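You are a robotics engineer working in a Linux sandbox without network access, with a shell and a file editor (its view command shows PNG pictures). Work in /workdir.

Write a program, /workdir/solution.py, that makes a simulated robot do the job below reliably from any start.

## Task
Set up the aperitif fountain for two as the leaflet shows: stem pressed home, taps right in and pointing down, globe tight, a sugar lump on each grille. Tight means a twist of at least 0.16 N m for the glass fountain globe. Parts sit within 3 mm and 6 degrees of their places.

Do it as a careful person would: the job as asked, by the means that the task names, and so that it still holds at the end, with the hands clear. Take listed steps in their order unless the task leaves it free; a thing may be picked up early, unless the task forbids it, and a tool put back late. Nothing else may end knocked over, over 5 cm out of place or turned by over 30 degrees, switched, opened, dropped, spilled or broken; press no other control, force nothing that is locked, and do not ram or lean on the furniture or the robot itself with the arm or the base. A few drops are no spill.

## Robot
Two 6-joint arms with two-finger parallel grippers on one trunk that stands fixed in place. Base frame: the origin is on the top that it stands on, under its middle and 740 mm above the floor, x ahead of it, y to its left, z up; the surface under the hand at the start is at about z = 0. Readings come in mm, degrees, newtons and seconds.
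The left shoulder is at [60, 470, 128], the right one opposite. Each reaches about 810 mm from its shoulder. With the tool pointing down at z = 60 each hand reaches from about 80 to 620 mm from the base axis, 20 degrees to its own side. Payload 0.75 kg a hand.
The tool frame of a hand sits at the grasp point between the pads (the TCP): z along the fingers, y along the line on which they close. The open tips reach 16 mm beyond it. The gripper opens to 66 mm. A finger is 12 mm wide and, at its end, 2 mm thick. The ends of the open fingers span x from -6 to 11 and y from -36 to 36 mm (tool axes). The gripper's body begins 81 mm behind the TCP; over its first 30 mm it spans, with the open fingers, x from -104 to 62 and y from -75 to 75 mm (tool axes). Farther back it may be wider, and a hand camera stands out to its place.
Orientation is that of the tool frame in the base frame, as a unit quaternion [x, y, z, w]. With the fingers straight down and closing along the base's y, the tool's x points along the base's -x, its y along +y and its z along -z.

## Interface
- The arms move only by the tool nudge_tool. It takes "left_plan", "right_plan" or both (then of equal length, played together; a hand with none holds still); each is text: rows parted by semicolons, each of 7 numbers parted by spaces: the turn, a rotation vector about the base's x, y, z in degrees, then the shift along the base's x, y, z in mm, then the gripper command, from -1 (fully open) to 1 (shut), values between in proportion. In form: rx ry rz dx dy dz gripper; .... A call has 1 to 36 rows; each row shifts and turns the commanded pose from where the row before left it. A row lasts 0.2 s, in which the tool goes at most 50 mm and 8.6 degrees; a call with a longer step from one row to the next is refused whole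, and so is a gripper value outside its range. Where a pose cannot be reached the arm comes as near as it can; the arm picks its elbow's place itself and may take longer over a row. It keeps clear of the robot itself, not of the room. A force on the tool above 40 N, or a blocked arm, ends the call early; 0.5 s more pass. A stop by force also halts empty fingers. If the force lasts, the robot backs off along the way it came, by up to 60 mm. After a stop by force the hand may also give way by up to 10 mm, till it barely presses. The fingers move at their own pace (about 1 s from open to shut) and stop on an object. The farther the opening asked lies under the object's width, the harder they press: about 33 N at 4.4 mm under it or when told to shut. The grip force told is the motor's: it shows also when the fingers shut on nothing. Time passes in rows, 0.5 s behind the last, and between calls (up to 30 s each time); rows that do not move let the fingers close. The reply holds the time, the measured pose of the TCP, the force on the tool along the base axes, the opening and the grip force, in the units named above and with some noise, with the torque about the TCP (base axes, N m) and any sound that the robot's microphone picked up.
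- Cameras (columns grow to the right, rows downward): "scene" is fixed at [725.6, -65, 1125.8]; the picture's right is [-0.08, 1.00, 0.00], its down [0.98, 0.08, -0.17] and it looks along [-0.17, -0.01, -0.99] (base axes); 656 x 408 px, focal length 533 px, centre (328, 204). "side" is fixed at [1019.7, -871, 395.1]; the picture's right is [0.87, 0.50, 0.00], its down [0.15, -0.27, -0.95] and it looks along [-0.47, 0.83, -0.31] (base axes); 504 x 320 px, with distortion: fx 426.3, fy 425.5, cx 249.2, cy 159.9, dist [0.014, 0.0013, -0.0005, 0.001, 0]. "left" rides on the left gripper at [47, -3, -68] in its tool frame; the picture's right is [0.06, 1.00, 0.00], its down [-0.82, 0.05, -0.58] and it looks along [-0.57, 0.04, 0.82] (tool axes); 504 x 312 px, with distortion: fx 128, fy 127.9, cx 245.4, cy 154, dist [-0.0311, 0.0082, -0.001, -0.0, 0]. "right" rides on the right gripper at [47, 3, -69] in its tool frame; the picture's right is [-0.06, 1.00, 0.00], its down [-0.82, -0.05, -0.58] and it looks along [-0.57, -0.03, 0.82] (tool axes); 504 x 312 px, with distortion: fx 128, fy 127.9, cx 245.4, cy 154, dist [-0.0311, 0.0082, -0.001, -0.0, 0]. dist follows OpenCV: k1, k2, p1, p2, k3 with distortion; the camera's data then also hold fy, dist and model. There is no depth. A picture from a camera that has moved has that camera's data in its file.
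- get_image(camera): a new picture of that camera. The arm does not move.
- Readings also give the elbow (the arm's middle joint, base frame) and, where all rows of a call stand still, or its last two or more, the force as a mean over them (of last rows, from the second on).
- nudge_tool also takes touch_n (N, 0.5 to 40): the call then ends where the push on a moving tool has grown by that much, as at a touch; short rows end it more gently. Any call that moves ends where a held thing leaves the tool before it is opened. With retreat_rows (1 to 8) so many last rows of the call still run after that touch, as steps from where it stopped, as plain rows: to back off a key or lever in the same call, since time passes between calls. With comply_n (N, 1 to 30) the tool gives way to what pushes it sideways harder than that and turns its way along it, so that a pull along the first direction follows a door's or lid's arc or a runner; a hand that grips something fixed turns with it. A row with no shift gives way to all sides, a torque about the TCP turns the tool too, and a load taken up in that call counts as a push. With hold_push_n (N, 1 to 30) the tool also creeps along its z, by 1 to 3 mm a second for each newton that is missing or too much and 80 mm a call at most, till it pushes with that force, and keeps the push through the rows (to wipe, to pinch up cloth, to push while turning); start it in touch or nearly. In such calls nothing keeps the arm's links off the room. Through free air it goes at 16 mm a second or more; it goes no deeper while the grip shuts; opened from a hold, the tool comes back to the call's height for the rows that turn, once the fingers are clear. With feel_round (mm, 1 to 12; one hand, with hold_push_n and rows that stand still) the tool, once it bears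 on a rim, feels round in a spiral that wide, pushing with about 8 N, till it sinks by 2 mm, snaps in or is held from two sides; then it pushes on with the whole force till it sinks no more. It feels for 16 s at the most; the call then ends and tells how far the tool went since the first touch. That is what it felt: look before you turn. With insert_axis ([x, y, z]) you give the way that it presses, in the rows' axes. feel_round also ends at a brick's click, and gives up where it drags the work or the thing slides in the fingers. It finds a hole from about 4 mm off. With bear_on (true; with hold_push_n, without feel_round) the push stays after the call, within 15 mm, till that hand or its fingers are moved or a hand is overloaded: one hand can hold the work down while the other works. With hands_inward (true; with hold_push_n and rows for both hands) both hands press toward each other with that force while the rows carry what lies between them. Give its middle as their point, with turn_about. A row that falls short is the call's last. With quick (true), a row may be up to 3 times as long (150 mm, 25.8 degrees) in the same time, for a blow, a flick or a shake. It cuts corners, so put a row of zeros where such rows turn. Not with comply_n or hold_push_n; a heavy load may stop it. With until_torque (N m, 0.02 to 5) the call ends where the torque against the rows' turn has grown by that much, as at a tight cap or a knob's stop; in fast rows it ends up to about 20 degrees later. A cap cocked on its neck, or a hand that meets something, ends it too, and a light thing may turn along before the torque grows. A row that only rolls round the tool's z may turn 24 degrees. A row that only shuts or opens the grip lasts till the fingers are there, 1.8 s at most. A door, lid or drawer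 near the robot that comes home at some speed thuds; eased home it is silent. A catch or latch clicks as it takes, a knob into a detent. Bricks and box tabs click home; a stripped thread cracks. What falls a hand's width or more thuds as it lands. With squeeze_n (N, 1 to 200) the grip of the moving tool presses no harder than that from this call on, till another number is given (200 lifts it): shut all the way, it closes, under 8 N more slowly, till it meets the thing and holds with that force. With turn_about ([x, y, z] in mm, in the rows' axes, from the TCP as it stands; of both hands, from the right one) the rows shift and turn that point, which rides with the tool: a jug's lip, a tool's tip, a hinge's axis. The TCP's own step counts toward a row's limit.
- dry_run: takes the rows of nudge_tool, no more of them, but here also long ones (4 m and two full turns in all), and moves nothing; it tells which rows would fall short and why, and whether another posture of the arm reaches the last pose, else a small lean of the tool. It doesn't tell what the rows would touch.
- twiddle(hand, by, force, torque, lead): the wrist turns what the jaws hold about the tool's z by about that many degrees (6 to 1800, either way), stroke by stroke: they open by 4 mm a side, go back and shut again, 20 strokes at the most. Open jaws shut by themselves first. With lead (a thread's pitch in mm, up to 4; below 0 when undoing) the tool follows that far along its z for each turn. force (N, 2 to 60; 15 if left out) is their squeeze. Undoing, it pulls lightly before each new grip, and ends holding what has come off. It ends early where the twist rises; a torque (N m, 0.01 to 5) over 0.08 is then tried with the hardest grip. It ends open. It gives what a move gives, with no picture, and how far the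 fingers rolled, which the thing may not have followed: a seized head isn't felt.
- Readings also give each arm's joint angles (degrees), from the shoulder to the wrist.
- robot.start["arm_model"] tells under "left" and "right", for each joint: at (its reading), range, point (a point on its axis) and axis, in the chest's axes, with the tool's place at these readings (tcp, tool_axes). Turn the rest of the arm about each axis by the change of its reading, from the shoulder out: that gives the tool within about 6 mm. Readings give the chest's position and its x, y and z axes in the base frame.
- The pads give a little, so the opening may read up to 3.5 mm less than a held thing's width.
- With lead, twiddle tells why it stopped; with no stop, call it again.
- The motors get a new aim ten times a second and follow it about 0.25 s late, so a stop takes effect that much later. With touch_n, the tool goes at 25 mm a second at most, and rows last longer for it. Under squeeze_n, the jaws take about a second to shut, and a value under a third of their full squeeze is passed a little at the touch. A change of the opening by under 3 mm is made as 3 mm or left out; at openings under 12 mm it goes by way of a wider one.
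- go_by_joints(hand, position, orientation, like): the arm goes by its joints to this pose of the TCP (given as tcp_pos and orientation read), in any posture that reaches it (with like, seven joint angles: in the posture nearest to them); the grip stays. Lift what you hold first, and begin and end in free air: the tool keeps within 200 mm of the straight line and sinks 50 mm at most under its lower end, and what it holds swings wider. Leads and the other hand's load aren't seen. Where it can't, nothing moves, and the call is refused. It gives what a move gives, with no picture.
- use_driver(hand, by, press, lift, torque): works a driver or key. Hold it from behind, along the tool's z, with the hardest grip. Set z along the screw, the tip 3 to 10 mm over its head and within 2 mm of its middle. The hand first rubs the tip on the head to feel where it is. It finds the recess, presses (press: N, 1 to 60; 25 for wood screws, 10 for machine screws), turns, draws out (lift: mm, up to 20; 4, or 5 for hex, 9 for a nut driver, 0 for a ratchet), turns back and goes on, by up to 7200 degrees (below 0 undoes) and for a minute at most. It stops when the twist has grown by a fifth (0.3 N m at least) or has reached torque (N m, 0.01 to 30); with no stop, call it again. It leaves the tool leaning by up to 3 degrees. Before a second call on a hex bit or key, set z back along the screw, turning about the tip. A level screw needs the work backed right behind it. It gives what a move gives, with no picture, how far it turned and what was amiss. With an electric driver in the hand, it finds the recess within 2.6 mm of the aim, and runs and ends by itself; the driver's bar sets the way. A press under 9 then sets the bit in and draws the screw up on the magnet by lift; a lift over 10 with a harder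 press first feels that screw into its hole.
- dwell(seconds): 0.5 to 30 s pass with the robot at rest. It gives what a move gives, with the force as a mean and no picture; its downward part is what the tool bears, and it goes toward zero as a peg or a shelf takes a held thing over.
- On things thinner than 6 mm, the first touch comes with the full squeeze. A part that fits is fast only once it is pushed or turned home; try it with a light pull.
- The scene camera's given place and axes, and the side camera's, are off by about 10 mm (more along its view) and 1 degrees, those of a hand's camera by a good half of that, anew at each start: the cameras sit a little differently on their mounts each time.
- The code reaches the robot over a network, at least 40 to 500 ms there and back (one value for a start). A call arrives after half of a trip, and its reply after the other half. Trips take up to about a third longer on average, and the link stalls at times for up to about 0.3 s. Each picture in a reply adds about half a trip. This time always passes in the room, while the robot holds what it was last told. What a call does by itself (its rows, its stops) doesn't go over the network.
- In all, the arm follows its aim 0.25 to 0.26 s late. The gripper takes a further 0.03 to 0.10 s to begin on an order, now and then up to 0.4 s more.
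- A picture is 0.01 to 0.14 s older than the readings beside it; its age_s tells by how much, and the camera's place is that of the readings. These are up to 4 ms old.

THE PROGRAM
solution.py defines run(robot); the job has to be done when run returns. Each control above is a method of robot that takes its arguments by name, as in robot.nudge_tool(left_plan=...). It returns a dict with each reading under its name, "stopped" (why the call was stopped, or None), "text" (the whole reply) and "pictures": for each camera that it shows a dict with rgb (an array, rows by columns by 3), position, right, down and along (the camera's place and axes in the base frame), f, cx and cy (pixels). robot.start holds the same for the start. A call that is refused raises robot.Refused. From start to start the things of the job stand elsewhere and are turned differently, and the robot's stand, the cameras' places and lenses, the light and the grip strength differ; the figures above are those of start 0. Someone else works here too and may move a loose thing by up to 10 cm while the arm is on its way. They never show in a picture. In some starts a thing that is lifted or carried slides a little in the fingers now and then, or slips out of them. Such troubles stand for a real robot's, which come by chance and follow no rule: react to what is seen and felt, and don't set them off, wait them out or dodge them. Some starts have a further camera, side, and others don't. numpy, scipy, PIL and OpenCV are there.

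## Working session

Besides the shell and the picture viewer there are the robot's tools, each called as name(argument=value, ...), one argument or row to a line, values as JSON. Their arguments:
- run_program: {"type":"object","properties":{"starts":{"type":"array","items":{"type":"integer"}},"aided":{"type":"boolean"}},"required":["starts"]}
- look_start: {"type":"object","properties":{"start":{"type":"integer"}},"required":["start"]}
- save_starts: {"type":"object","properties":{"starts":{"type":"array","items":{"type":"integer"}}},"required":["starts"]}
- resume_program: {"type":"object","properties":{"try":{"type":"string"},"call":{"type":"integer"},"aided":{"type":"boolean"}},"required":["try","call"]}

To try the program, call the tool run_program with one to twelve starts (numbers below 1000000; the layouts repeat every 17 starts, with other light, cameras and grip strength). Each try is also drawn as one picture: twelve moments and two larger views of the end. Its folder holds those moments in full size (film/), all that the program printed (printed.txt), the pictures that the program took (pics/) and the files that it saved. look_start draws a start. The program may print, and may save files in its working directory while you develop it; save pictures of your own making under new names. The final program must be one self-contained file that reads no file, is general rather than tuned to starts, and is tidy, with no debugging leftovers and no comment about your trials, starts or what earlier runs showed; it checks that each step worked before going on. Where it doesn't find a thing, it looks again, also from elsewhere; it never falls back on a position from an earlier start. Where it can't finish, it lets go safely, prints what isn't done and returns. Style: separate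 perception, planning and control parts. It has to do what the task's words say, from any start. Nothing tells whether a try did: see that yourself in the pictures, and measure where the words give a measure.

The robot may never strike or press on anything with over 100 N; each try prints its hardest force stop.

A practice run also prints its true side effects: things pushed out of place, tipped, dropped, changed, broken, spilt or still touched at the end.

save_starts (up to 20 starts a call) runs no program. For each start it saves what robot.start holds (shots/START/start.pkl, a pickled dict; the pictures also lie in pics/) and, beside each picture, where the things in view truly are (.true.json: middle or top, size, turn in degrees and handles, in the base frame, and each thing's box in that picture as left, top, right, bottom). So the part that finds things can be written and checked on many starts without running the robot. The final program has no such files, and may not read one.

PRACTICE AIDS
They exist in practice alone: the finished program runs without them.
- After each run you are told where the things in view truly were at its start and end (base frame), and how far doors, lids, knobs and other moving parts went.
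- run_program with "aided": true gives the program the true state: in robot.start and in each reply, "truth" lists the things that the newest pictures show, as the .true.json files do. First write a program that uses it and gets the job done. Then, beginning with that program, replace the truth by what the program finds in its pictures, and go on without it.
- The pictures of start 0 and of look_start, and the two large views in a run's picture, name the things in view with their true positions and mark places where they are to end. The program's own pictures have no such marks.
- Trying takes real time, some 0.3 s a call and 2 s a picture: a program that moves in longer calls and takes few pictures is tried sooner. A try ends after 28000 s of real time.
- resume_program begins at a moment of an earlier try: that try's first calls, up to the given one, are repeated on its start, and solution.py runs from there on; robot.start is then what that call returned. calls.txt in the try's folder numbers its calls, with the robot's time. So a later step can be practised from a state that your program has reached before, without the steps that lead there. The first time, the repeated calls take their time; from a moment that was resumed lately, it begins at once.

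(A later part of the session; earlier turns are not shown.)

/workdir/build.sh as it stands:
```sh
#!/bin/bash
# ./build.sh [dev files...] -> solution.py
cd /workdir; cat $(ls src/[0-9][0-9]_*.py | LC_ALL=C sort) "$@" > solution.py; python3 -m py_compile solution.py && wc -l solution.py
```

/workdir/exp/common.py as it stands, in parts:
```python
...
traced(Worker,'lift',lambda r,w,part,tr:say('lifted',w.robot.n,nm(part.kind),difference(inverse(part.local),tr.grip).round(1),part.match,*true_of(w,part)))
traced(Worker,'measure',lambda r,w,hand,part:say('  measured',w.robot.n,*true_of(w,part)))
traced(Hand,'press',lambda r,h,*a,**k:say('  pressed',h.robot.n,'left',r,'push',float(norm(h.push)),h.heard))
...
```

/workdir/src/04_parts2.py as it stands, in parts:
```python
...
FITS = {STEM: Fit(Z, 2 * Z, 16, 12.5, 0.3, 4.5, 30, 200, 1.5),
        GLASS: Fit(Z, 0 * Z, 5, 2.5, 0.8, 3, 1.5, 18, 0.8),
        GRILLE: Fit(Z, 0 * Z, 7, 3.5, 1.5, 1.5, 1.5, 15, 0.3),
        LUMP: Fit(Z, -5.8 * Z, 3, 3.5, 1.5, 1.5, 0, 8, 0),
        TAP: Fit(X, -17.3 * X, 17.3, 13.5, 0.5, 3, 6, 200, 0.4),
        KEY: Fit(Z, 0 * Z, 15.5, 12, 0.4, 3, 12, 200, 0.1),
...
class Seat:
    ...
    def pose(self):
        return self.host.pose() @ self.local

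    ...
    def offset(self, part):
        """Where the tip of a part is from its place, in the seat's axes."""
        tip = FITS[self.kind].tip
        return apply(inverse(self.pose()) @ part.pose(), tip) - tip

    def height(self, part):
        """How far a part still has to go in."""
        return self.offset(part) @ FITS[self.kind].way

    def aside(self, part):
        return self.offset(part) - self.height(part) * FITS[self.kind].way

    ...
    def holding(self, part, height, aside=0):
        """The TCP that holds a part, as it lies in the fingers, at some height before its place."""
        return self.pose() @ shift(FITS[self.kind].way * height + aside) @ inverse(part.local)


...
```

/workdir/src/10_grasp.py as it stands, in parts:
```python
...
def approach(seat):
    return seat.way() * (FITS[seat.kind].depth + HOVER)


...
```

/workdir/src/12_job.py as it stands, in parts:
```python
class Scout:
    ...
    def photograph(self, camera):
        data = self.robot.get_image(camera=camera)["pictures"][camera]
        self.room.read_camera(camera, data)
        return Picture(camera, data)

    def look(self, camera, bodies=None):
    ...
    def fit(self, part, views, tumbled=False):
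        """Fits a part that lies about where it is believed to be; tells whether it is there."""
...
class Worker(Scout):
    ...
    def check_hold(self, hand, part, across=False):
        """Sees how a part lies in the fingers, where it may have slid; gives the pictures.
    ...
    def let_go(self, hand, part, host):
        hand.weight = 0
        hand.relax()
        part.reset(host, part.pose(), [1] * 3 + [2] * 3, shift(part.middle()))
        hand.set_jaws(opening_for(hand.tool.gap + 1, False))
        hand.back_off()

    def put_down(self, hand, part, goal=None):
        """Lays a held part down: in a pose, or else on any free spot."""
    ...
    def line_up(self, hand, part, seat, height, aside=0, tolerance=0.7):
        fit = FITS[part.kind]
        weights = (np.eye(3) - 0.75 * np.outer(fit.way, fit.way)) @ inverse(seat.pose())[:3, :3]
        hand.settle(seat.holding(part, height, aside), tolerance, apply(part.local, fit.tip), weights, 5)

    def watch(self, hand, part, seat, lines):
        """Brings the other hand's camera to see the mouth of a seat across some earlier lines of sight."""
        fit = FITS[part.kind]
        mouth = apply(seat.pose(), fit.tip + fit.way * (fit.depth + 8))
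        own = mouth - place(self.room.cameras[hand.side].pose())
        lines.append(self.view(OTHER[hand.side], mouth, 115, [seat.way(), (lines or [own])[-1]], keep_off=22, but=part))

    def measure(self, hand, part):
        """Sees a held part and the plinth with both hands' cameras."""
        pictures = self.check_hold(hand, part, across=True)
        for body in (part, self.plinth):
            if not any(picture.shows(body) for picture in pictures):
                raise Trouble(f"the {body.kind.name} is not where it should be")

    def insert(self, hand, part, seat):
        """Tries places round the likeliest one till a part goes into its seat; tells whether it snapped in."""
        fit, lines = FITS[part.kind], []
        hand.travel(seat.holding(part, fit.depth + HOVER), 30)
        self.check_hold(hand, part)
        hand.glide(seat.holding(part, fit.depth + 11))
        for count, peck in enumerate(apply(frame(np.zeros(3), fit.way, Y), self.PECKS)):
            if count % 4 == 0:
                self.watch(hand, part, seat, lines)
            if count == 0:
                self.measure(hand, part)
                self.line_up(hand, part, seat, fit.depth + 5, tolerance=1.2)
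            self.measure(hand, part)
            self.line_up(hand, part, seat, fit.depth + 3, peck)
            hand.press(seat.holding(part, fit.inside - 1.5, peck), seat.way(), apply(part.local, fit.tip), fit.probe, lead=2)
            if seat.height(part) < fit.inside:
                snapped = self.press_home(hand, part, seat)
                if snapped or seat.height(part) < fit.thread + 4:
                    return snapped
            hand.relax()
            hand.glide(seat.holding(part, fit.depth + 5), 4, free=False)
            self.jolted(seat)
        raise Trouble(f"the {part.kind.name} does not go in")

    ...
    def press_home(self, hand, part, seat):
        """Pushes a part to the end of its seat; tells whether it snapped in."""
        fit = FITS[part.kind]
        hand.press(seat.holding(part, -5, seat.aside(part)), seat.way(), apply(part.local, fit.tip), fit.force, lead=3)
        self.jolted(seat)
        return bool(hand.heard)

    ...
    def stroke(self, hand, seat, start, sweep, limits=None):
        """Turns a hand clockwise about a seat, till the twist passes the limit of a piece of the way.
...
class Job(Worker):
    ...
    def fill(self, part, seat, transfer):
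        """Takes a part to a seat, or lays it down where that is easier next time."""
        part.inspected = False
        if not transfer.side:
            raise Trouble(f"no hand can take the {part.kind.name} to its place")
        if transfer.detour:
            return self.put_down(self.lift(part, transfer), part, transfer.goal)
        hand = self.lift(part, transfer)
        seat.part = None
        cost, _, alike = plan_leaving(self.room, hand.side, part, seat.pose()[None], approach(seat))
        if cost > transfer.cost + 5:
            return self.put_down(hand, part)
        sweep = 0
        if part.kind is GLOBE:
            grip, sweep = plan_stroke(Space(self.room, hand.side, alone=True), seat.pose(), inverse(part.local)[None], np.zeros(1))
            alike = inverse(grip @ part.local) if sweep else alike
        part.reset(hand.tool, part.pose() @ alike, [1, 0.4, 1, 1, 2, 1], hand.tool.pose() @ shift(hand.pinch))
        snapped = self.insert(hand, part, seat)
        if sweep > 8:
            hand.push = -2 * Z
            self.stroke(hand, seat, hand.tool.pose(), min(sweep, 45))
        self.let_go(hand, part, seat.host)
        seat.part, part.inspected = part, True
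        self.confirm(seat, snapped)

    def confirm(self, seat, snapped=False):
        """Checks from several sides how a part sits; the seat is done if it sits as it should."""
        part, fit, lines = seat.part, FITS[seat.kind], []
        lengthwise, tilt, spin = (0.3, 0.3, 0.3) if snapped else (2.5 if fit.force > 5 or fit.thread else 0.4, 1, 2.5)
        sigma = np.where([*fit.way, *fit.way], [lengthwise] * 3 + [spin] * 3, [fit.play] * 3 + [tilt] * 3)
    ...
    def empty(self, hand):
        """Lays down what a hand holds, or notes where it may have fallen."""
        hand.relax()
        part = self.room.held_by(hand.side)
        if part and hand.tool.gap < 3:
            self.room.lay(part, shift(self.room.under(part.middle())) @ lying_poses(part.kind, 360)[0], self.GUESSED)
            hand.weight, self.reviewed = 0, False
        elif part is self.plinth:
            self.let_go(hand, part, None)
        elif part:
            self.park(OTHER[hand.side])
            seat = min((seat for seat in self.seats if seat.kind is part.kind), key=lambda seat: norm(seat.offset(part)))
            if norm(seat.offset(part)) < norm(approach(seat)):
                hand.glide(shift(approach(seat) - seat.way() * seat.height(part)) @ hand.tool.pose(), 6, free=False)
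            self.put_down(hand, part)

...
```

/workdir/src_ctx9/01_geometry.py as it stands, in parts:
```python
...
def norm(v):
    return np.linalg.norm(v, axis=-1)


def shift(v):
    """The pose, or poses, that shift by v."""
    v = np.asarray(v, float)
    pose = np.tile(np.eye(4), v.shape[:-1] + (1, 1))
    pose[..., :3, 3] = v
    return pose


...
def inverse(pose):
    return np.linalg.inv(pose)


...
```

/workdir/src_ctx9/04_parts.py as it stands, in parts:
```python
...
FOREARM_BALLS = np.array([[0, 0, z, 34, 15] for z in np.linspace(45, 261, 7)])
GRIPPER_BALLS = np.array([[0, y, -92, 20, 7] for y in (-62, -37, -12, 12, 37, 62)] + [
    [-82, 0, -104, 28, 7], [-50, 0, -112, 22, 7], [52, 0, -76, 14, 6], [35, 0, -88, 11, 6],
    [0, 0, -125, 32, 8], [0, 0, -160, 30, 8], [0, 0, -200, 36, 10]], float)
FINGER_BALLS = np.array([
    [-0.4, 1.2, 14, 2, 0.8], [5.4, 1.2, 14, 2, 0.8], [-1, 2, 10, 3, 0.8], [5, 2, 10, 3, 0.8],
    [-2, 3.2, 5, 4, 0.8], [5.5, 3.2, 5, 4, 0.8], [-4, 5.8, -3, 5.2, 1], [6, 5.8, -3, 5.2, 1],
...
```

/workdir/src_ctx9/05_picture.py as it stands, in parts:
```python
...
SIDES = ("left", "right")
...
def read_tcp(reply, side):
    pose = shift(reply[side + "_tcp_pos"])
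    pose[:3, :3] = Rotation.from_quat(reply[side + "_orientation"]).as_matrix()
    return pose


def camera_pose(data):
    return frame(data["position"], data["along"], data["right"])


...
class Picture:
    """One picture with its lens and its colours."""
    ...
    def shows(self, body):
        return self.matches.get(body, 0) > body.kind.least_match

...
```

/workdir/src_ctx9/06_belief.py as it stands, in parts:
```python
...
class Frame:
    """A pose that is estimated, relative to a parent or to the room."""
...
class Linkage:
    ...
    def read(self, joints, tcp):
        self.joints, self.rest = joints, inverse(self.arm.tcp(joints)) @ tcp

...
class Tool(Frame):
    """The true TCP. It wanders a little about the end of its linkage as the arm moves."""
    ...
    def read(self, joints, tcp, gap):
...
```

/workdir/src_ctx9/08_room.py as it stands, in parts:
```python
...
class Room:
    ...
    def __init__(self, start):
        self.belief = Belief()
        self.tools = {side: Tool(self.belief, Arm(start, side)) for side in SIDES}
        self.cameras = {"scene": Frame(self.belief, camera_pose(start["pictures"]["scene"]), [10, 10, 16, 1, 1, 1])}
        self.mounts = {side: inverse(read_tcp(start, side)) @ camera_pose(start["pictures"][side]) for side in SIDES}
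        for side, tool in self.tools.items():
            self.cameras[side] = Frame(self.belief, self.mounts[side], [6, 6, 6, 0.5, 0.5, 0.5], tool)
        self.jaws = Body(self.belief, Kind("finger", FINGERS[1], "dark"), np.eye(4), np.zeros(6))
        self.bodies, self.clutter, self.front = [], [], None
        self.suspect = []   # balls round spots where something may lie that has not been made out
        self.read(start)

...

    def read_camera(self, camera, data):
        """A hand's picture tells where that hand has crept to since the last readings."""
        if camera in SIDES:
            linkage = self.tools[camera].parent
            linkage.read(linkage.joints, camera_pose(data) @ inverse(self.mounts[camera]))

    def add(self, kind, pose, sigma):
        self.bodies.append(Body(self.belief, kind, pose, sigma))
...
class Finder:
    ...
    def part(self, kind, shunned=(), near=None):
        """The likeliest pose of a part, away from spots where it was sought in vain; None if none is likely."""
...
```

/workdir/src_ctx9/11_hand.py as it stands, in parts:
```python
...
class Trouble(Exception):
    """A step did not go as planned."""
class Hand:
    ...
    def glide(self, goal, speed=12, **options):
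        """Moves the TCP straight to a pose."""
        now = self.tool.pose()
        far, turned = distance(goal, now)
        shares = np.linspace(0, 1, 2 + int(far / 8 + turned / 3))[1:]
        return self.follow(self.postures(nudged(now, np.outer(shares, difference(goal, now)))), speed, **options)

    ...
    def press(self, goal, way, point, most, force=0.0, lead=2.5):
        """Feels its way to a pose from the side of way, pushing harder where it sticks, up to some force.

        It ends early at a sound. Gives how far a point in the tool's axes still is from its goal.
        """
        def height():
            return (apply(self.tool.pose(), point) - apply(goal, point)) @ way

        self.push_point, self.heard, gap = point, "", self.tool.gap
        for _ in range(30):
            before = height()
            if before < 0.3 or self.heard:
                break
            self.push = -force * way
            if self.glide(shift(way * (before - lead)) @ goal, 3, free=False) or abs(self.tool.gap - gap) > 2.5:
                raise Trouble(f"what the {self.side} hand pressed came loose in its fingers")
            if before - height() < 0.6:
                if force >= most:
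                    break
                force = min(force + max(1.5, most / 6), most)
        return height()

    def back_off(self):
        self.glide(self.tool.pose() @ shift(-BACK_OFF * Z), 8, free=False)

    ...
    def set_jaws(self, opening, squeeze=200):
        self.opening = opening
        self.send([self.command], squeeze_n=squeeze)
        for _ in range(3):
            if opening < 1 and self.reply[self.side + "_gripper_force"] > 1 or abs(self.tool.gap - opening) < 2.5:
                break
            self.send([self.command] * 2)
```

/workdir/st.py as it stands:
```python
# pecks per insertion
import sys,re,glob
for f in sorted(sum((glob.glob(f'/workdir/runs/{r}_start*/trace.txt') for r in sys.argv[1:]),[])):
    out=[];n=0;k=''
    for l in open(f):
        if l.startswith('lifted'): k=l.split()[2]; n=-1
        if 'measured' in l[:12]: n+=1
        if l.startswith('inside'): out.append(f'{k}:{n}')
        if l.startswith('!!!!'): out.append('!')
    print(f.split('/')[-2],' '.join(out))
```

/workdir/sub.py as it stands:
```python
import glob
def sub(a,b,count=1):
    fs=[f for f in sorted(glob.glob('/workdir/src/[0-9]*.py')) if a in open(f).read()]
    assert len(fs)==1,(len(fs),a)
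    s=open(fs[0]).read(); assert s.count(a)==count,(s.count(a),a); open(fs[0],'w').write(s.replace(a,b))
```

```bash
cd /workdir; pkill -f pr.py; tail -5 v/pr1.txt | cut -c1-200; rm -rf src_ctx10; cp -r src src_ctx10; cat > e1.py <<'E'
from sub import sub
sub('''        self.mounts = {side: inverse(read_tcp(start, side)) @ camera_pose(start["pictures"][side]) for side in SIDES}
        for side, tool in self.tools.items():
            self.cameras[side] = Frame(self.belief, self.mounts[side], [6, 6, 6, 0.5, 0.5, 0.5], tool)
''','''        for side, tool in self.tools.items():
            mount = inverse(read_tcp(start, side)) @ camera_pose(start["pictures"][side])
            self.cameras[side] = Frame(self.belief, mount, [6, 6, 6, 0.5, 0.5, 0.5], tool)
''')
sub('''    def read_camera(self, camera, data):
        """A hand's picture tells where that hand has crept to since the last readings."""
        if camera in SIDES:
            linkage = self.tools[camera].parent
            linkage.read(linkage.joints, camera_pose(data) @ inverse(self.mounts[camera]))

''','')
sub('''        data = self.robot.get_image(camera=camera)["pictures"][camera]
        self.room.read_camera(camera, data)
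        return Picture(camera, data)
''','''        return Picture(camera, self.robot.get_image(camera=camera)["pictures"][camera])
''')
sub('''GRIPPER_BALLS = np.array([[0, y, -92, 20, 7] for y in (-62, -37, -12, 12, 37, 62)] + [
    [-82, 0, -104, 28, 7], [-50, 0, -112, 22, 7], [52, 0, -76, 14, 6], [35, 0, -88, 11, 6],
    [0, 0, -125, 32, 8], [0, 0, -160, 30, 8], [0, 0, -200, 36, 10]], float)''',
'''GRIPPER_BALLS = np.array([
    *([0, y, -92, 20, 7] for y in (-62, -37, -12, 12, 37, 62)),
    *([x, y, z, 17, 6] for x, z in ((-97, -113), (-79, -121)) for y in (-10, 10)),
    [-50, 0, -112, 22, 7], [52, 0, -76, 14, 6], [35, 0, -88, 11, 6],
    [0, 0, -125, 32, 8], [0, 0, -160, 30, 8], [0, 0, -200, 36, 10]], float)''')
sub('''            if self.glide(shift(way * (before - lead)) @ goal, 3, free=False) or abs(self.tool.gap - gap) > 2.5:
                raise Trouble(f"what the {self.side} hand pressed came loose in its fingers")
''','''            stopped = self.glide(shift(way * (before - lead)) @ goal, 3, free=False)
            if not self.heard and (stopped or abs(self.tool.gap - gap) > 2.5):
                raise Trouble(f"what the {self.side} hand pressed jammed or came loose in its fingers")
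''')
sub('''    def measure(self, hand, part):
        """Sees a held part and the plinth with both hands' cameras."""
        pictures = self.check_hold(hand, part, across=True)
        for body in (part, self.plinth):
            if not any(picture.shows(body) for picture in pictures):
                raise Trouble(f"the {body.kind.name} is not where it should be")
''','''    def measure(self, hand, part, seat, lines):
        """Sees a held part and the plinth with both hands' cameras, if need be from elsewhere."""
        for left in (2, 1, 0):
            pictures = self.check_hold(hand, part, across=True)
            missing = [body for body in (part, self.plinth) if not any(picture.shows(body) for picture in pictures)]
            if not missing:
                return
            if not left:
                raise Trouble(f"the {missing[0].kind.name} is not where it should be")
            self.watch(hand, part, seat, lines)
''')
sub('''                self.measure(hand, part)
                self.line_up(hand, part, seat, fit.depth + 5, tolerance=1.2)
            self.measure(hand, part)
''','''                self.measure(hand, part, seat, lines)
                self.line_up(hand, part, seat, fit.depth + 5, tolerance=1.2)
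            self.measure(hand, part, seat, lines)
''')
sub('''            hand.glide(seat.holding(part, fit.depth + 5), 4, free=False)
''','''            hand.glide(seat.holding(part, fit.depth + 7), 4)
''')
sub('''            self.stroke(hand, seat, hand.tool.pose(), min(sweep, 45))
        self.let_go(hand, part, seat.host)
        seat.part, part.inspected = part, True
        self.confirm(seat, snapped)
''','''            self.stroke(hand, seat, hand.tool.pose(), min(sweep, 45))
        self.leave(hand, part, seat, snapped)

    def leave(self, hand, part, seat, snapped=False):
        """Lets go of a part in its seat, and checks how it sits."""
        seat.part, part.inspected = part, True
        self.let_go(hand, part, seat.host)
        self.confirm(seat, snapped)
''')
sub('''        snapped = self.press_home(hand, part, seat)
        self.let_go(hand, part, seat.host)
        self.confirm(seat, snapped)
''','''        self.leave(hand, part, seat, self.press_home(hand, part, seat))
''')
sub('''            if norm(seat.offset(part)) < norm(approach(seat)):
                hand.glide(''','''            if seat.height(part) < FITS[part.kind].inside and norm(seat.aside(part)) < 3:
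                return self.leave(hand, part, seat)
            if norm(seat.offset(part)) < norm(approach(seat)):
                hand.glide(''')
sub('''            self.put_down(hand, part)

    def recover''','''            self.put_down(hand, part)
        elif hand.opening == 0:
            hand.set_jaws(Tool.OPEN)
            hand.back_off()

    def recover''')
E
python3 e1.py; sed -i "s/traced(Worker,'measure',lambda r,w,hand,part:/traced(Worker,'measure',lambda r,w,hand,part,*a:/" exp/common.py; ./build.sh exp/common.py
```

```text
6 -1 pl(446,57,21)* ste:l0.7 gla:r0.0 gla:l0.1 gri:r0.6 gri:l0.6 lum:r1.9 lum:l3.2 tap:r0.2 tap:l1.4 key:l0.4 key:r0.4 glo:r0.0 sweep 120/78 20s
8 1 pl(458,67,31)* ste:l0.8 gla:l0.0 gla:r0.0 gri:l0.4 gri:r0.6 lum:l2.0 lum:r2.2 tap:r0.1 tap:l1.2 key:l0.5 key:r1.1 glo:r0.2 sweep 114/66 20s
8 -1 pl(458,67,31)* ste:l0.1 gla:l0.0 gla:r0.0 gri:r0.6 gri:l1.8 lum:r2.2 lum:l2.9 tap:r0.1 tap:l1.2 key:l0.5 key:r1.1 glo:r0.2 sweep 114/66 15s
10 1 pl(486,-31,-73)* ste:l1.7 gla:r0.0 gla:l0.0 gri:l0.4 gri:r0.6 lum:l1.5 lum:r1.9 tap:DETOUR(0.0) tap:r0.0 tap:r2.8 key:r0.4 key:l1.2 glo:r0.0 sweep 72/84 360s
10 -1 pl(486,-31,-73)* ste:l0.7 gla:r0.0 gla:l0.0 gri:r0.6 gri:l0.9 lum:l1.5 lum:r1.9 tap:l0.0 tap:r2.0 key:r0.4 key:l1.2 glo:r0.0 sweep 72/84 30s
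2740 solution.py
```

run_program(
  starts=[0,3,4,6,1,9],
  aided=true,
)

```text
start 0: the program ran to its end; ended at 1919 s after 903 calls; force stops 0; side effects: none; picture: runs/030_start0/film.png
truly, at the start (base frame, mm): marble fountain plinth middle [503.0, -35.0, 19.0], turned 3.0 degrees; aperitif glass middle [577.0, -513.0, 45.0], turned -8.0 degrees; sugar grille middle [628.0, -313.0, 16.0], turned 164.0 degrees; sugar lump middle [620.0, -410.0, 14.0], turned 123.0 degrees; brass fountain tap middle [546.0, -332.0, 28.0], turned -100.0 degrees; black tap key middle [440.0, -380.0, 23.0], turned -89.0 degrees; aperitif glass middle [520.0, 124.0, 49.0], turned 52.0 degrees; sugar grille middle [648.0, 263.0, 16.0], turned 133.0 degrees; sugar lump middle [616.0, 410.0, 10.0], turned 39.0 degrees; brass fountain tap middle [561.0, 256.0, 18.0], turned 51.0 degrees; black tap key middle [432.0, 319.0, 23.0], turned 96.0 degrees; fountain stem middle [456.0, 272.0, 23.0], turned 65.0 degrees; glass fountain globe middle [331.0, -225.0, 43.0], turned -145.0 degrees; aperitif fountain leaflet middle [185.0, 53.0, 133.0], turned 85.0 degrees; board with fountain globe middle [520.0, -335.0, 15.0], turned 80.0 degrees; board with fountain stem middle [519.0, 253.0, 15.0], turned 88.0 degrees
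truly, at the end (base frame, mm): marble fountain plinth middle [479.0, -39.0, 19.0], turned -40.0 degrees; aperitif glass middle [532.0, -83.0, 61.0], turned 117.0 degrees; sugar grille middle [532.0, -83.0, 103.0], turned -177.0 degrees; sugar lump middle [532.0, -83.0, 110.0], turned 140.0 degrees; brass fountain tap middle [511.0, -66.0, 159.0], turned -40.0 degrees; black tap key middle [533.0, -84.0, 176.0], turned 142.0 degrees; aperitif glass middle [425.0, 6.0, 61.0], turned 23.0 degrees; sugar grille middle [424.0, 6.0, 103.0], turned 165.0 degrees; sugar lump middle [426.0, 7.0, 110.0], turned -40.0 degrees; brass fountain tap middle [446.0, -12.0, 159.0], turned 141.0 degrees; black tap key middle [424.0, 6.0, 176.0], turned -37.0 degrees; fountain stem middle [479.0, -39.0, 104.0], turned -39.0 degrees; glass fountain globe middle [480.0, -38.0, 233.0], turned 9.0 degrees; aperitif fountain leaflet middle [185.0, 53.0, 133.0], turned 85.0 degrees; board with fountain stem middle [519.0, 253.0, 15.0], turned 88.0 degrees; board with fountain globe middle [520.0, -335.0, 15.0], turned 80.0 degrees
Trouble: the glass does not go in.
Trouble: the tap is not where it was.
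Trouble: the right hand finds no way.
Trouble: the left camera finds no place to look from.
Trouble: the left camera finds no place to look from.
Trouble: the left camera finds no place to look from.

start 3: the program ran to its end; ended at 1391 s after 671 calls; force stops 0; side effects: none; picture: runs/030_start3/film.png
truly, at the start (base frame, mm): marble fountain plinth middle [447.0, 36.0, 19.0], turned -12.0 degrees; aperitif glass middle [512.0, -185.0, 49.0], turned 60.0 degrees; sugar grille middle [639.0, -171.0, 16.0], turned 79.0 degrees; sugar lump middle [595.0, -369.0, 14.0], turned 131.0 degrees; brass fountain tap middle [537.0, -297.0, 28.0], turned -90.0 degrees; black tap key middle [516.0, -478.0, 8.0], turned -10.0 degrees; aperitif glass middle [493.0, 183.0, 49.0], turned 4.0 degrees; sugar grille middle [618.0, 289.0, 16.0], turned 176.0 degrees; sugar lump middle [589.0, 454.0, 11.0], turned 140.0 degrees; brass fountain tap middle [484.0, 411.0, 18.0], turned -60.0 degrees; black tap key middle [577.0, 334.0, 16.0], turned 103.0 degrees; fountain stem middle [404.0, 315.0, 20.0], turned 100.0 degrees; glass fountain globe middle [391.0, -180.0, 60.0], turned 124.0 degrees; striped t-shirt middle [326.0, -576.0, 31.0], its own corners (two of the hem, then the upper outer ends) [[292.0, -548.0, 2.0], [350.0, -559.0, 1.0], [412.0, -544.0, 1.0], [278.0, -613.0, 1.0]], the middle of its top edge [390.0, -595.0, 19.0], 20% lying open; aperitif fountain leaflet middle [193.0, -32.0, 133.0], turned 91.0 degrees; board with fountain stem middle [514.0, 305.0, 15.0], turned 87.0 degrees
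truly, at the end (base frame, mm): marble fountain plinth middle [425.0, 18.0, 19.0], turned -38.0 degrees; aperitif glass middle [481.0, -24.0, 61.0], turned 83.0 degrees; sugar grille middle [481.0, -23.0, 103.0], turned 114.0 degrees; sugar lump middle [481.0, -23.0, 110.0], turned 142.0 degrees; brass fountain tap middle [458.0, -8.0, 159.0], turned -39.0 degrees; black tap key middle [480.0, -26.0, 176.0], turned 142.0 degrees; aperitif glass middle [371.0, 61.0, 61.0], turned -15.0 degrees; sugar grille middle [371.0, 61.0, 103.0], turned 164.0 degrees; sugar lump middle [370.0, 61.0, 110.0], turned -38.0 degrees; brass fountain tap middle [392.0, 44.0, 159.0], turned 142.0 degrees; black tap key middle [370.0, 62.0, 176.0], turned -38.0 degrees; fountain stem middle [425.0, 18.0, 104.0], turned -38.0 degrees; glass fountain globe middle [425.0, 20.0, 233.0], turned 89.0 degrees; striped t-shirt middle [326.0, -576.0, 31.0], its own corners (two of the hem, then the upper outer ends) [[292.0, -548.0, 2.0], [350.0, -559.0, 1.0], [412.0, -544.0, 1.0], [278.0, -613.0, 1.0]], the middle of its top edge [390.0, -595.0, 19.0], 20% lying open; aperitif fountain leaflet middle [193.0, -32.0, 133.0], turned 91.0 degrees; board with fountain globe middle [512.0, -305.0, 15.0], turned 90.0 degrees
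Trouble: the right camera finds no place to look from.
Trouble: the right camera finds no place to look from.
Trouble: the right camera finds no place to look from.

start 4: the program ran to its end; ended at 1989 s after 677 calls; force stops 0; side effects: none; picture: runs/030_start4/film.png
truly, at the start (base frame, mm): marble fountain plinth middle [491.0, -7.0, 19.0], turned 20.0 degrees; aperitif glass middle [517.0, -180.0, 49.0], turned -59.0 degrees; sugar grille middle [625.0, -291.0, 16.0], turned 61.0 degrees; sugar lump middle [642.0, -359.0, 14.0], turned 40.0 degrees; brass fountain tap middle [508.0, -281.0, 18.0], turned -109.0 degrees; black tap key middle [383.0, -359.0, 23.0], turned -83.0 degrees; aperitif glass middle [545.0, 195.0, 49.0], turned -131.0 degrees; sugar grille middle [657.0, 278.0, 16.0], turned 90.0 degrees; sugar lump middle [635.0, 421.0, 14.0], turned -34.0 degrees; brass fountain tap middle [510.0, 326.0, 24.0], turned 168.0 degrees; black tap key middle [472.0, 402.0, 23.0], turned 79.0 degrees; fountain stem middle [411.0, 326.0, 19.0], turned -109.0 degrees; glass fountain globe middle [272.0, -266.0, 46.0], turned -100.0 degrees; aperitif fountain leaflet middle [165.0, 37.0, 133.0], turned 90.0 degrees; striped t-shirt middle [326.0, -576.0, 31.0], its own corners (two of the hem, then the upper outer ends) [[292.0, -548.0, 2.0], [350.0, -559.0, 1.0], [412.0, -544.0, 1.0], [278.0, -613.0, 1.0]], the middle of its top edge [391.0, -595.0, 19.0], 20% lying open; board with fountain stem middle [524.0, 300.0, 15.0], turned 89.0 degrees
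truly, at the end (base frame, mm): marble fountain plinth middle [468.0, 21.0, 19.0], turned 47.0 degrees; aperitif glass middle [422.0, -30.0, 61.0], turned -22.0 degrees; sugar grille middle [422.0, -30.0, 103.0], turned 8.0 degrees; sugar lump middle [423.0, -30.0, 110.0], turned 46.0 degrees; brass fountain tap middle [440.0, -10.0, 159.0], turned -132.0 degrees; black tap key middle [383.0, -359.0, 23.0], turned -83.0 degrees; aperitif glass middle [517.0, 72.0, 61.0], turned -128.0 degrees; sugar grille middle [516.0, 72.0, 103.0], turned 79.0 degrees; sugar lump middle [516.0, 73.0, 110.0], turned -132.0 degrees; brass fountain tap middle [487.0, -6.0, 29.0], turned -169.0 degrees; black tap key middle [472.0, 402.0, 23.0], turned 79.0 degrees; fountain stem middle [468.0, 21.0, 104.0], turned 48.0 degrees; glass fountain globe middle [272.0, -266.0, 46.0], turned -100.0 degrees; aperitif fountain leaflet middle [165.0, 37.0, 133.0], turned 90.0 degrees; board with fountain stem middle [524.0, 300.0, 15.0], turned 89.0 degrees; striped t-shirt middle [326.0, -576.0, 31.0], its own corners (two of the hem, then the upper outer ends) [[292.0, -548.0, 2.0], [350.0, -559.0, 1.0], [412.0, -544.0, 1.0], [278.0, -613.0, 1.0]], the middle of its top edge [391.0, -595.0, 19.0], 20% lying open
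Trouble: a tap is nowhere to be seen.
Trouble: no hand can take the tap to its place.
Trouble: no hand can take the tap to its place.
Trouble: the tap is not where it was.
Trouble: no hand can take the tap to its place.
Trouble: no hand can take the tap to its place.
Trouble: the right hand finds no way.
Trouble: no hand can take the tap to its place.

start 6: the program ran to its end; ended at 1246 s after 525 calls; force stops 0; side effects: none; picture: runs/030_start6/film.png
truly, at the start (base frame, mm): marble fountain plinth middle [546.0, 57.0, 19.0], turned 6.0 degrees; aperitif glass middle [599.0, -79.0, 49.0], turned 176.0 degrees; sugar grille middle [603.0, -251.0, 16.0], turned 53.0 degrees; sugar lump middle [608.0, -339.0, 14.0], turned 15.0 degrees; brass fountain tap middle [492.0, -205.0, 18.0], turned -44.0 degrees; black tap key middle [505.0, -285.0, 23.0], turned -143.0 degrees; aperitif glass middle [603.0, 259.0, 46.0], turned 69.0 degrees; sugar grille middle [621.0, 448.0, 16.0], turned -24.0 degrees; sugar lump middle [603.0, 528.0, 14.0], turned 116.0 degrees; brass fountain tap middle [503.0, 395.0, 18.0], turned 45.0 degrees; black tap key middle [441.0, 488.0, 23.0], turned -16.0 degrees; fountain stem middle [377.0, 409.0, 19.0], turned -129.0 degrees; glass fountain globe middle [315.0, -177.0, 44.0], turned 114.0 degrees; aperitif fountain leaflet middle [186.0, -1.0, 133.0], turned 89.0 degrees; striped t-shirt middle [326.0, -476.0, 31.0], its own corners (two of the hem, then the upper outer ends) [[292.0, -448.0, 2.0], [350.0, -459.0, 1.0], [412.0, -444.0, 1.0], [278.0, -513.0, 1.0]], the middle of its top edge [391.0, -495.0, 19.0], 20% lying open; board with fountain stem middle [510.0, 428.0, 15.0], turned 86.0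 degrees
truly, at the end (base frame, mm): marble fountain plinth middle [448.0, 58.0, 19.0], turned 19.0 degrees; aperitif glass middle [382.0, 36.0, 61.0], turned -72.0 degrees; sugar grille middle [382.0, 36.0, 103.0], turned -5.0 degrees; sugar lump middle [380.0, 36.0, 110.0], turned 19.0 degrees; brass fountain tap middle [408.0, 44.0, 159.0], turned -161.0 degrees; black tap key middle [381.0, 35.0, 176.0], turned -160.0 degrees; aperitif glass middle [515.0, 80.0, 61.0], turned 59.0 degrees; sugar grille middle [515.0, 80.0, 103.0], turned -36.0 degrees; sugar lump middle [514.0, 81.0, 110.0], turned 19.0 degrees; brass fountain tap middle [488.0, 72.0, 159.0], turned 19.0 degrees; black tap key middle [497.0, 431.0, 23.0], turned -52.0 degrees; fountain stem middle [448.0, 58.0, 104.0], turned 19.0 degrees; glass fountain globe middle [315.0, -177.0, 44.0], turned 114.0 degrees; board with fountain stem middle [510.0, 428.0, 15.0], turned 86.0 degrees; striped t-shirt middle [326.0, -476.0, 31.0], its own corners (two of the hem, then the upper outer ends) [[292.0, -448.0, 2.0], [350.0, -459.0, 1.0], [412.0, -444.0, 1.0], [278.0, -513.0, 1.0]], the middle of its top edge [391.0, -495.0, 19.0], 20% lying open; board with fountain globe middle [512.0, -205.0, 15.0], turned 90.0 degrees
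Trouble: no hand can take the key to its place.
Trouble: no hand can take the key to its place.
Trouble: no hand can take the key to its place.

start 1: the program ran to its end; ended at 1879 s after 875 calls; force stops 0; side effects: none; picture: runs/030_start1/film.png
truly, at the start (base frame, mm): marble fountain plinth middle [471.0, -81.0, 19.0], turned -163.0 degrees; aperitif glass middle [643.0, -234.0, 49.0], turned 56.0 degrees; sugar grille middle [654.0, -476.0, 16.0], turned 126.0 degrees; sugar lump middle [573.0, -494.0, 14.0], turned 40.0 degrees; brass fountain tap middle [545.0, -421.0, 18.0], turned -175.0 degrees; black tap key middle [409.0, -442.0, 23.0], turned -176.0 degrees; aperitif glass middle [662.0, 139.0, 46.0], turned -93.0 degrees; sugar grille middle [595.0, 298.0, 16.0], turned 170.0 degrees; sugar lump middle [633.0, 357.0, 14.0], turned -133.0 degrees; brass fountain tap middle [524.0, 248.0, 18.0], turned 93.0 degrees; black tap key middle [587.0, 366.0, 23.0], turned -85.0 degrees; fountain stem middle [402.0, 153.0, 20.0], turned -179.0 degrees; glass fountain globe middle [468.0, -272.0, 60.0], turned 168.0 degrees; aperitif fountain leaflet middle [184.0, -23.0, 133.0], turned 96.0 degrees; board with fountain stem middle [524.0, 253.0, 15.0], turned 82.0 degrees; board with fountain globe middle [526.0, -360.0, 15.0], turned 91.0 degrees
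truly, at the end (base frame, mm): marble fountain plinth middle [419.0, -70.0, 19.0], turned 164.0 degrees; aperitif glass middle [486.0, -88.0, 61.0], turned 98.0 degrees; sugar grille middle [486.0, -87.0, 103.0], turned -89.0 degrees; sugar lump middle [486.0, -87.0, 110.0], turned 166.0 degrees; brass fountain tap middle [460.0, -80.0, 159.0], turned -14.0 degrees; black tap key middle [488.0, -87.0, 176.0], turned 167.0 degrees; aperitif glass middle [353.0, -51.0, 61.0], turned 160.0 degrees; sugar grille middle [353.0, -50.0, 103.0], turned 81.0 degrees; sugar lump middle [352.0, -51.0, 110.0], turned 164.0 degrees; brass fountain tap middle [379.0, -59.0, 159.0], turned 165.0 degrees; black tap key middle [351.0, -52.0, 176.0], turned 166.0 degrees; fountain stem middle [419.0, -70.0, 104.0], turned 166.0 degrees; glass fountain globe middle [418.0, -70.0, 233.0], turned -166.0 degrees; aperitif fountain leaflet middle [184.0, -23.0, 133.0], turned 96.0 degrees; board with fountain stem middle [524.0, 253.0, 15.0], turned 82.0 degrees; board with fountain globe middle [526.0, -360.0, 15.0], turned 91.0 degrees
Trouble: what the right hand held slipped out of it.
Trouble: what the right hand held slipped out of it.
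Trouble: what the left hand held slipped out of it.
Trouble: the left camera finds no place to look from.
Trouble: the left camera finds no place to look from.
Trouble: the left camera finds no place to look from.

start 9: the program ran to its end; ended at 1348 s after 634 calls; force stops 0; side effects: none; picture: runs/030_start9/film.png
truly, at the start (base frame, mm): marble fountain plinth middle [479.0, -17.0, 19.0], turned -10.0 degrees; aperitif glass middle [496.0, -152.0, 49.0], turned 179.0 degrees; sugar grille middle [613.0, -261.0, 16.0], turned 171.0 degrees; sugar lump middle [629.0, -384.0, 14.0], turned 114.0 degrees; brass fountain tap middle [458.0, -356.0, 18.0], turned 50.0 degrees; black tap key middle [596.0, -462.0, 15.0], turned -41.0 degrees; aperitif glass middle [669.0, 196.0, 46.0], turned -110.0 degrees; sugar grille middle [610.0, 338.0, 16.0], turned -100.0 degrees; sugar lump middle [630.0, 415.0, 14.0], turned -138.0 degrees; brass fountain tap middle [530.0, 245.0, 18.0], turned -90.0 degrees; black tap key middle [491.0, 402.0, 23.0], turned -39.0 degrees; fountain stem middle [413.0, 217.0, 20.0], turned 124.0 degrees; glass fountain globe middle [343.0, -304.0, 52.0], turned 147.0 degrees; board with fountain globe middle [506.0, -291.0, 15.0], turned 90.0 degrees; aperitif fountain leaflet middle [175.0, 90.0, 133.0], turned 88.0 degrees
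truly, at the end (base frame, mm): marble fountain plinth middle [461.0, 0.0, 19.0], turned -53.0 degrees; aperitif glass middle [504.0, -56.0, 61.0], turned -80.0 degrees; sugar grille middle [504.0, -56.0, 103.0], turned -80.0 degrees; sugar lump middle [502.0, -57.0, 110.0], turned 126.0 degrees; brass fountain tap middle [486.0, -34.0, 159.0], turned -54.0 degrees; black tap key middle [503.0, -57.0, 176.0], turned -56.0 degrees; aperitif glass middle [420.0, 56.0, 61.0], turned 165.0 degrees; sugar grille middle [421.0, 56.0, 103.0], turned -138.0 degrees; sugar lump middle [419.0, 55.0, 110.0], turned 128.0 degrees; brass fountain tap middle [436.0, 33.0, 159.0], turned 127.0 degrees; black tap key middle [419.0, 56.0, 176.0], turned -50.0 degrees; fountain stem middle [461.0, 0.0, 104.0], turned -53.0 degrees; glass fountain globe middle [462.0, -2.0, 233.0], turned -67.0 degrees; striped t-shirt middle [326.0, -576.0, 31.0], its own corners (two of the hem, then the upper outer ends) [[292.0, -548.0, 2.0], [350.0, -559.0, 1.0], [412.0, -544.0, 1.0], [278.0, -613.0, 1.0]], the middle of its top edge [391.0, -595.0, 19.0], 20% lying open; aperitif fountain leaflet middle [175.0, 90.0, 133.0], turned 88.0 degrees; board with fountain globe middle [506.0, -291.0, 15.0], turned 90.0 degrees
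Trouble: the grille is not where it was.
Trouble: the right camera finds no place to look from.
Trouble: the right camera finds no place to look from.
Trouble: the right camera finds no place to look from.
```

```bash
cd /workdir; python3 st.py 030; cat tr.sh; for s in 0 3 4 6 1 9; do tail -1 runs/030_start$s/trace.txt | cut -c1-100; done; sed -n 75,126p src/09_space.py
```

```text
030_start0 stem:1 ! glass:4 glass:1 grille:1 grille:2 lump:1 lump:1 tap:1 ! tap:1 key:1 key:1 ! globe:1 ! ! !
030_start1 ! ! ! stem:1 stem:6 glass:1 glass:1 grille:1 grille:1 grille:1 lump:1 lump:1 lump:1 tap:6 tap:1 key:1 key:1 globe:1 ! ! !
030_start3 stem:2 glass:2 glass:5 grille:1 grille:1 lump:2 lump:1 tap:1 tap:1 key:1 key:1 globe:2 ! ! !
030_start4 stem:1 glass:1 glass:1 grille:1 grille:1 lump:1 lump:1 tap:1 tap:7 ! ! ! ! ! ! ! !
030_start6 stem:2 glass:1 glass:1 grille:1 grille:1 lump:1 lump:1 tap:3 tap:1 key:1 ! ! !
030_start9 stem:1 glass:1 glass:1 ! grille:1 grille:1 lump:1 lump:1 tap:2 tap:1 key:1 key:1 globe:2 ! ! !
#!/bin/bash
# ./tr.sh RUN START [width] : short trace
grep -v "^    glide\|^  look\|^    travel\|^    settle\|^    jaws\|^== check\|^survey" /workdir/runs/$1_start$2/trace.txt | grep -v "stops so far\|^  File\|^    [~^a-z]*[~^]" | sed 's/  */ /g; s/\.0\([],]\)/\1/g; s/\.00 / /g' | cut -c1-${3:-170}







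            if self._passable(ends[:1], ends[1:], gap, wanted)[0]:
                return [goal]
            for spread in (0.4, 1, 1.6):
                between = ends[0] + random.uniform(0, 1, (60, 1)) * (ends[1] - ends[0])
                vias = between + spread * random.normal([0, -14, 0, 0, 0, 0], [12, 12, 16, 18, 16, 18], (60, 6))
                vias = self.postures(self.arm.tcp(vias))
                vias = vias[self.slack(vias, gap, True) > comfort]
                if not len(vias):
                    continue
                cost = norm((vias[:, None] - ends) * [2, 2, 1.5, 1, 1, 0.7])
                leaving, arriving = (np.flatnonzero(self._passable(end[None], vias, gap, wanted)) for end in ends)
                pairs = sorted(itertools.product(leaving, arriving),
                               key=lambda p: cost[p[0], 0] + cost[p[1], 1] + 1.5 * norm(vias[p[0]] - vias[p[1]]))
                for a, b in pairs[:12]:
                    if a == b or self._passable(vias[[a]], vias[[b]], gap, wanted)[0]:
                        return [vias[a], vias[b], goal]
        return None

    def views(self, point, reach, keep_off):
        """Postures in which the hand's camera sees a point from that far, and the directions it looks in."""
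        tilts = [(0, 0)] + list(itertools.product((18, 34, 50, 66, 80), range(0, 360, 30)))
        turns = np.array([turn(Z, bearing) @ turn(Y, 180 - tilt) @ turn(Z, roll)
                          for tilt, bearing in tilts for roll in range(0, 360, 30)])
        aim = unit([-0.22, 0, 1])
        joints = self.postures(shift(point) @ turns @ shift(-EYE - reach * aim))
        good = self.slack(joints, Tool.OPEN, True) > keep_off
        return joints[good], turns[good, :3, :3] @ aim


def plan_view(room, side, point, reach, earlier=(), keep_off=12, but=None):
    """The best posture to see a point from, and its line of sight, which differs from earlier ones."""
    space = Space(room, side)
    blockers = [(shape, inverse(at)) for shape, at in room.blockers(side, but)]
    around_it = point + 14 * np.vstack([np.eye(3), -np.eye(3), np.zeros((2, 3))])
    best = (np.inf, None, None)
    for more in range(0, 150, 30):
        if more / 25 > best[0]:
            break
        joints, sights = space.views(point, reach + more, keep_off)
        costs = space.strain(joints) + norm(joints - space.joints) / 200 + more / 25
        costs += angle_between(sights, -Z) / (45 if len(earlier) else 25)
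        if but is not None and but.shape.glassy:
            costs += 2 * (angle_between(sights, -Z) > 58)
        for line in earlier:
            costs += 6 * np.square(sights @ unit(line)) ** 2
        for i in np.argsort(costs)[:30]:
            if costs[i] < best[0]:
                eye, near = point - sights[i] * (reach + more), around_it - sights[i] * 24
                hidden = np.any([shape.hides(apply(at, eye), apply(at, near)) for shape, at in blockers], 0)
                best = min(best, (costs[i] + 6 * hidden.mean(), joints[i], sights[i]), key=lambda view: view[0])
    return best[1:]
```

```bash
cd /workdir; grep -h "slow" runs/030_*/trace.txt | awk '{a[$2]+=$3; n[$2]++} END{for(k in a) print k,n[k],a[k]}'; for s in 0 3 4 6 1 9; do grep -o "([0-9.]*s)" runs/030_start$s/trace.txt | tr -d '(s)' | awk '{a+=$1} END{print NR,a}'; done; ./tr.sh 030 3 | sed -n '/choose key/,$p' | head -60
```

```text
plan_detour 16 2135
fit_lying 34 314
plan_plinth 13 82
235 255
187 199.9
207 225.3
147 165.1
232 262.1
175 197.8
choose key left cost 3.02 width 27.40 tilt 99.53 xup 0.99
lifted 495 key [-0.3 -0.1 2.4 -2.2 0.3 -0.9] 0.53 [575, 334, 58] 102 96 est [582.75 326.01 58.85] -77.45 94.88
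 measured 503 [368, 62, 201] -36 4 est [372.21 56.45 200.55] 141.72 1.77
 measured 506 [368, 62, 196] -35 4 est [372.98 55.9 196.1 ] 143.24 3.10
 pressed 513 left -2.32 push 0 
 pressed 523 left 3.74 push 12 
home 523 [-0.03 -0.26 -1.26 0.15 0.61 -0.1 ] False
inside 523 [-0.03 -0.26 -1.26 0.15 0.61 -0.1 ]
CONFIRM 528 key True [ 0. 0.2 0.4 0.2 -0. -2.2] [369, 61, 176] -38 2 plinth [425, 19, 19] -38.00
 slow plan_detour 109s
choose key right cost 9.02 width 27.40 tilt 9.89 xup 0.04
lifted 538 key [0. 0.4 0. 2.7 0.1 0.5] 0.40 [516, -478, 52] -9 96 est [ 512.69 -486.19 51.59] -8.98 94.64
 pressed 545 left 5.67 push 1.50 
put down 548 [495, -219, 43] 0 99 est [ 495.07 -225.16 16.99] -0.31 97.67
 slow fit_lying 4s
 fit 552 key True 0.50 [495, -218, 16] -1 96 est [ 495.91 -225.12 15.73] -2.16 95.03
 fit 552 globe True 0.59 [391, -180, 60] 124 0 est [ 393.49 -187.59 60.23] 4.05 1.00
choose key right cost 5.23 width 27.40 tilt 79.28 xup -0.98
lifted 561 key [-0.2 -2.3 0.2 2.2 -0.1 -0.5] 0.49 [494, -218, 61] -1 96 est [ 494.55 -225.08 60.82] 179.66 97.40
 measured 568 [479, -25, 200] 142 2 est [482.49 -32.41 199.42] -39.16 1.83
 measured 571 [481, -25, 195] 142 3 est [484.52 -32.67 194.3 ] -39.14 1.92
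 pressed 574 left -1.11 push 0 
 pressed 585 left -0.19 push 12 
home 585 [ 0.16 -1.9 -5.19 -0.97 0.08 -0.11] False
inside 585 [ 0.16 -1.9 -5.19 -0.97 0.08 -0.11]
CONFIRM 590 key True [ 0.3 -0.2 0.3 -0.2 0.2 -1.5] [480, -26, 176] 142 2 plinth [425, 19, 19] -38.00
CONFIRM 601 lump True [-0.1 2. -0.2 -0.4 -0.7 0.6] [481, -22, 110] 142 0 plinth [425, 19, 19] -38.00
REVIEW 601 stem[-0.2 0.3 0.1 0. 0.1 0.3] glass[ 0.4 -0.9 -0.1 -0.8 0. -0.4] glass[ 0.3 -0.3 0.5 -0.4 0.4 -0.3] grille[-0.1 0.7 0.5 -0.1 -1. 0.8] grille[ 0.9 0.8 0.3 0. 0.
 fit 606 globe True 0.58 [391, -180, 60] 124 0 est [ 392.49 -187.12 61.05] -0.94 0.11
choose globe right cost 0 width 56 tilt 69.95 xup 0.94
lifted 614 globe [ 0. 0.4 -1. -0.3 -0.5 -0. ] 0.81 [390, -179, 103] 124 1 est [ 391.79 -186.83 103.44] 58.76 0.90
 measured 620 [426, 20, 244] 134 0 est [430.93 12.69 244.74] -38.88 0.19
 measured 626 [424, 19, 246] 135 0 est [429.39 11.26 246.34] -38.31 0.45
 pressed 633 left 1.54 push 1.50 
 measured 637 [425, 18, 248] 134 0 est [430.1 10.21 248.63] -38.77 0.38
 pressed 646 left -0.06 push 0 
 pressed 648 left 10.81 push 1.50 
home 648 [ 0.46 0.08 5.81 0.39 0.26 -0.14] False
inside 648 [ 0.46 0.08 5.81 0.39 0.26 -0.14]
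stroke 654 [0.14 0.12 0.15 0.14 0.19] h 5.23 [425, 18, 248] 134 [425, 19, 19] -38.00
CONFIRM 659 globe False [-0.1 0.5 5.6 -0.4 -0.3 -0.5] [425, 20, 233] 89 0 plinth [425, 18, 19] -38.00
!!!! Trouble: the right camera finds no place to look from.
!!!! Trouble: the right camera finds no place to look from.
!!!! Trouble: the right camera finds no place to look from.
Traceback (most recent call last):
<run_path>.Trouble: the right camera finds no place to look from

During handling of the above exception, another exception occurred:

Traceback (most recent call last):
```

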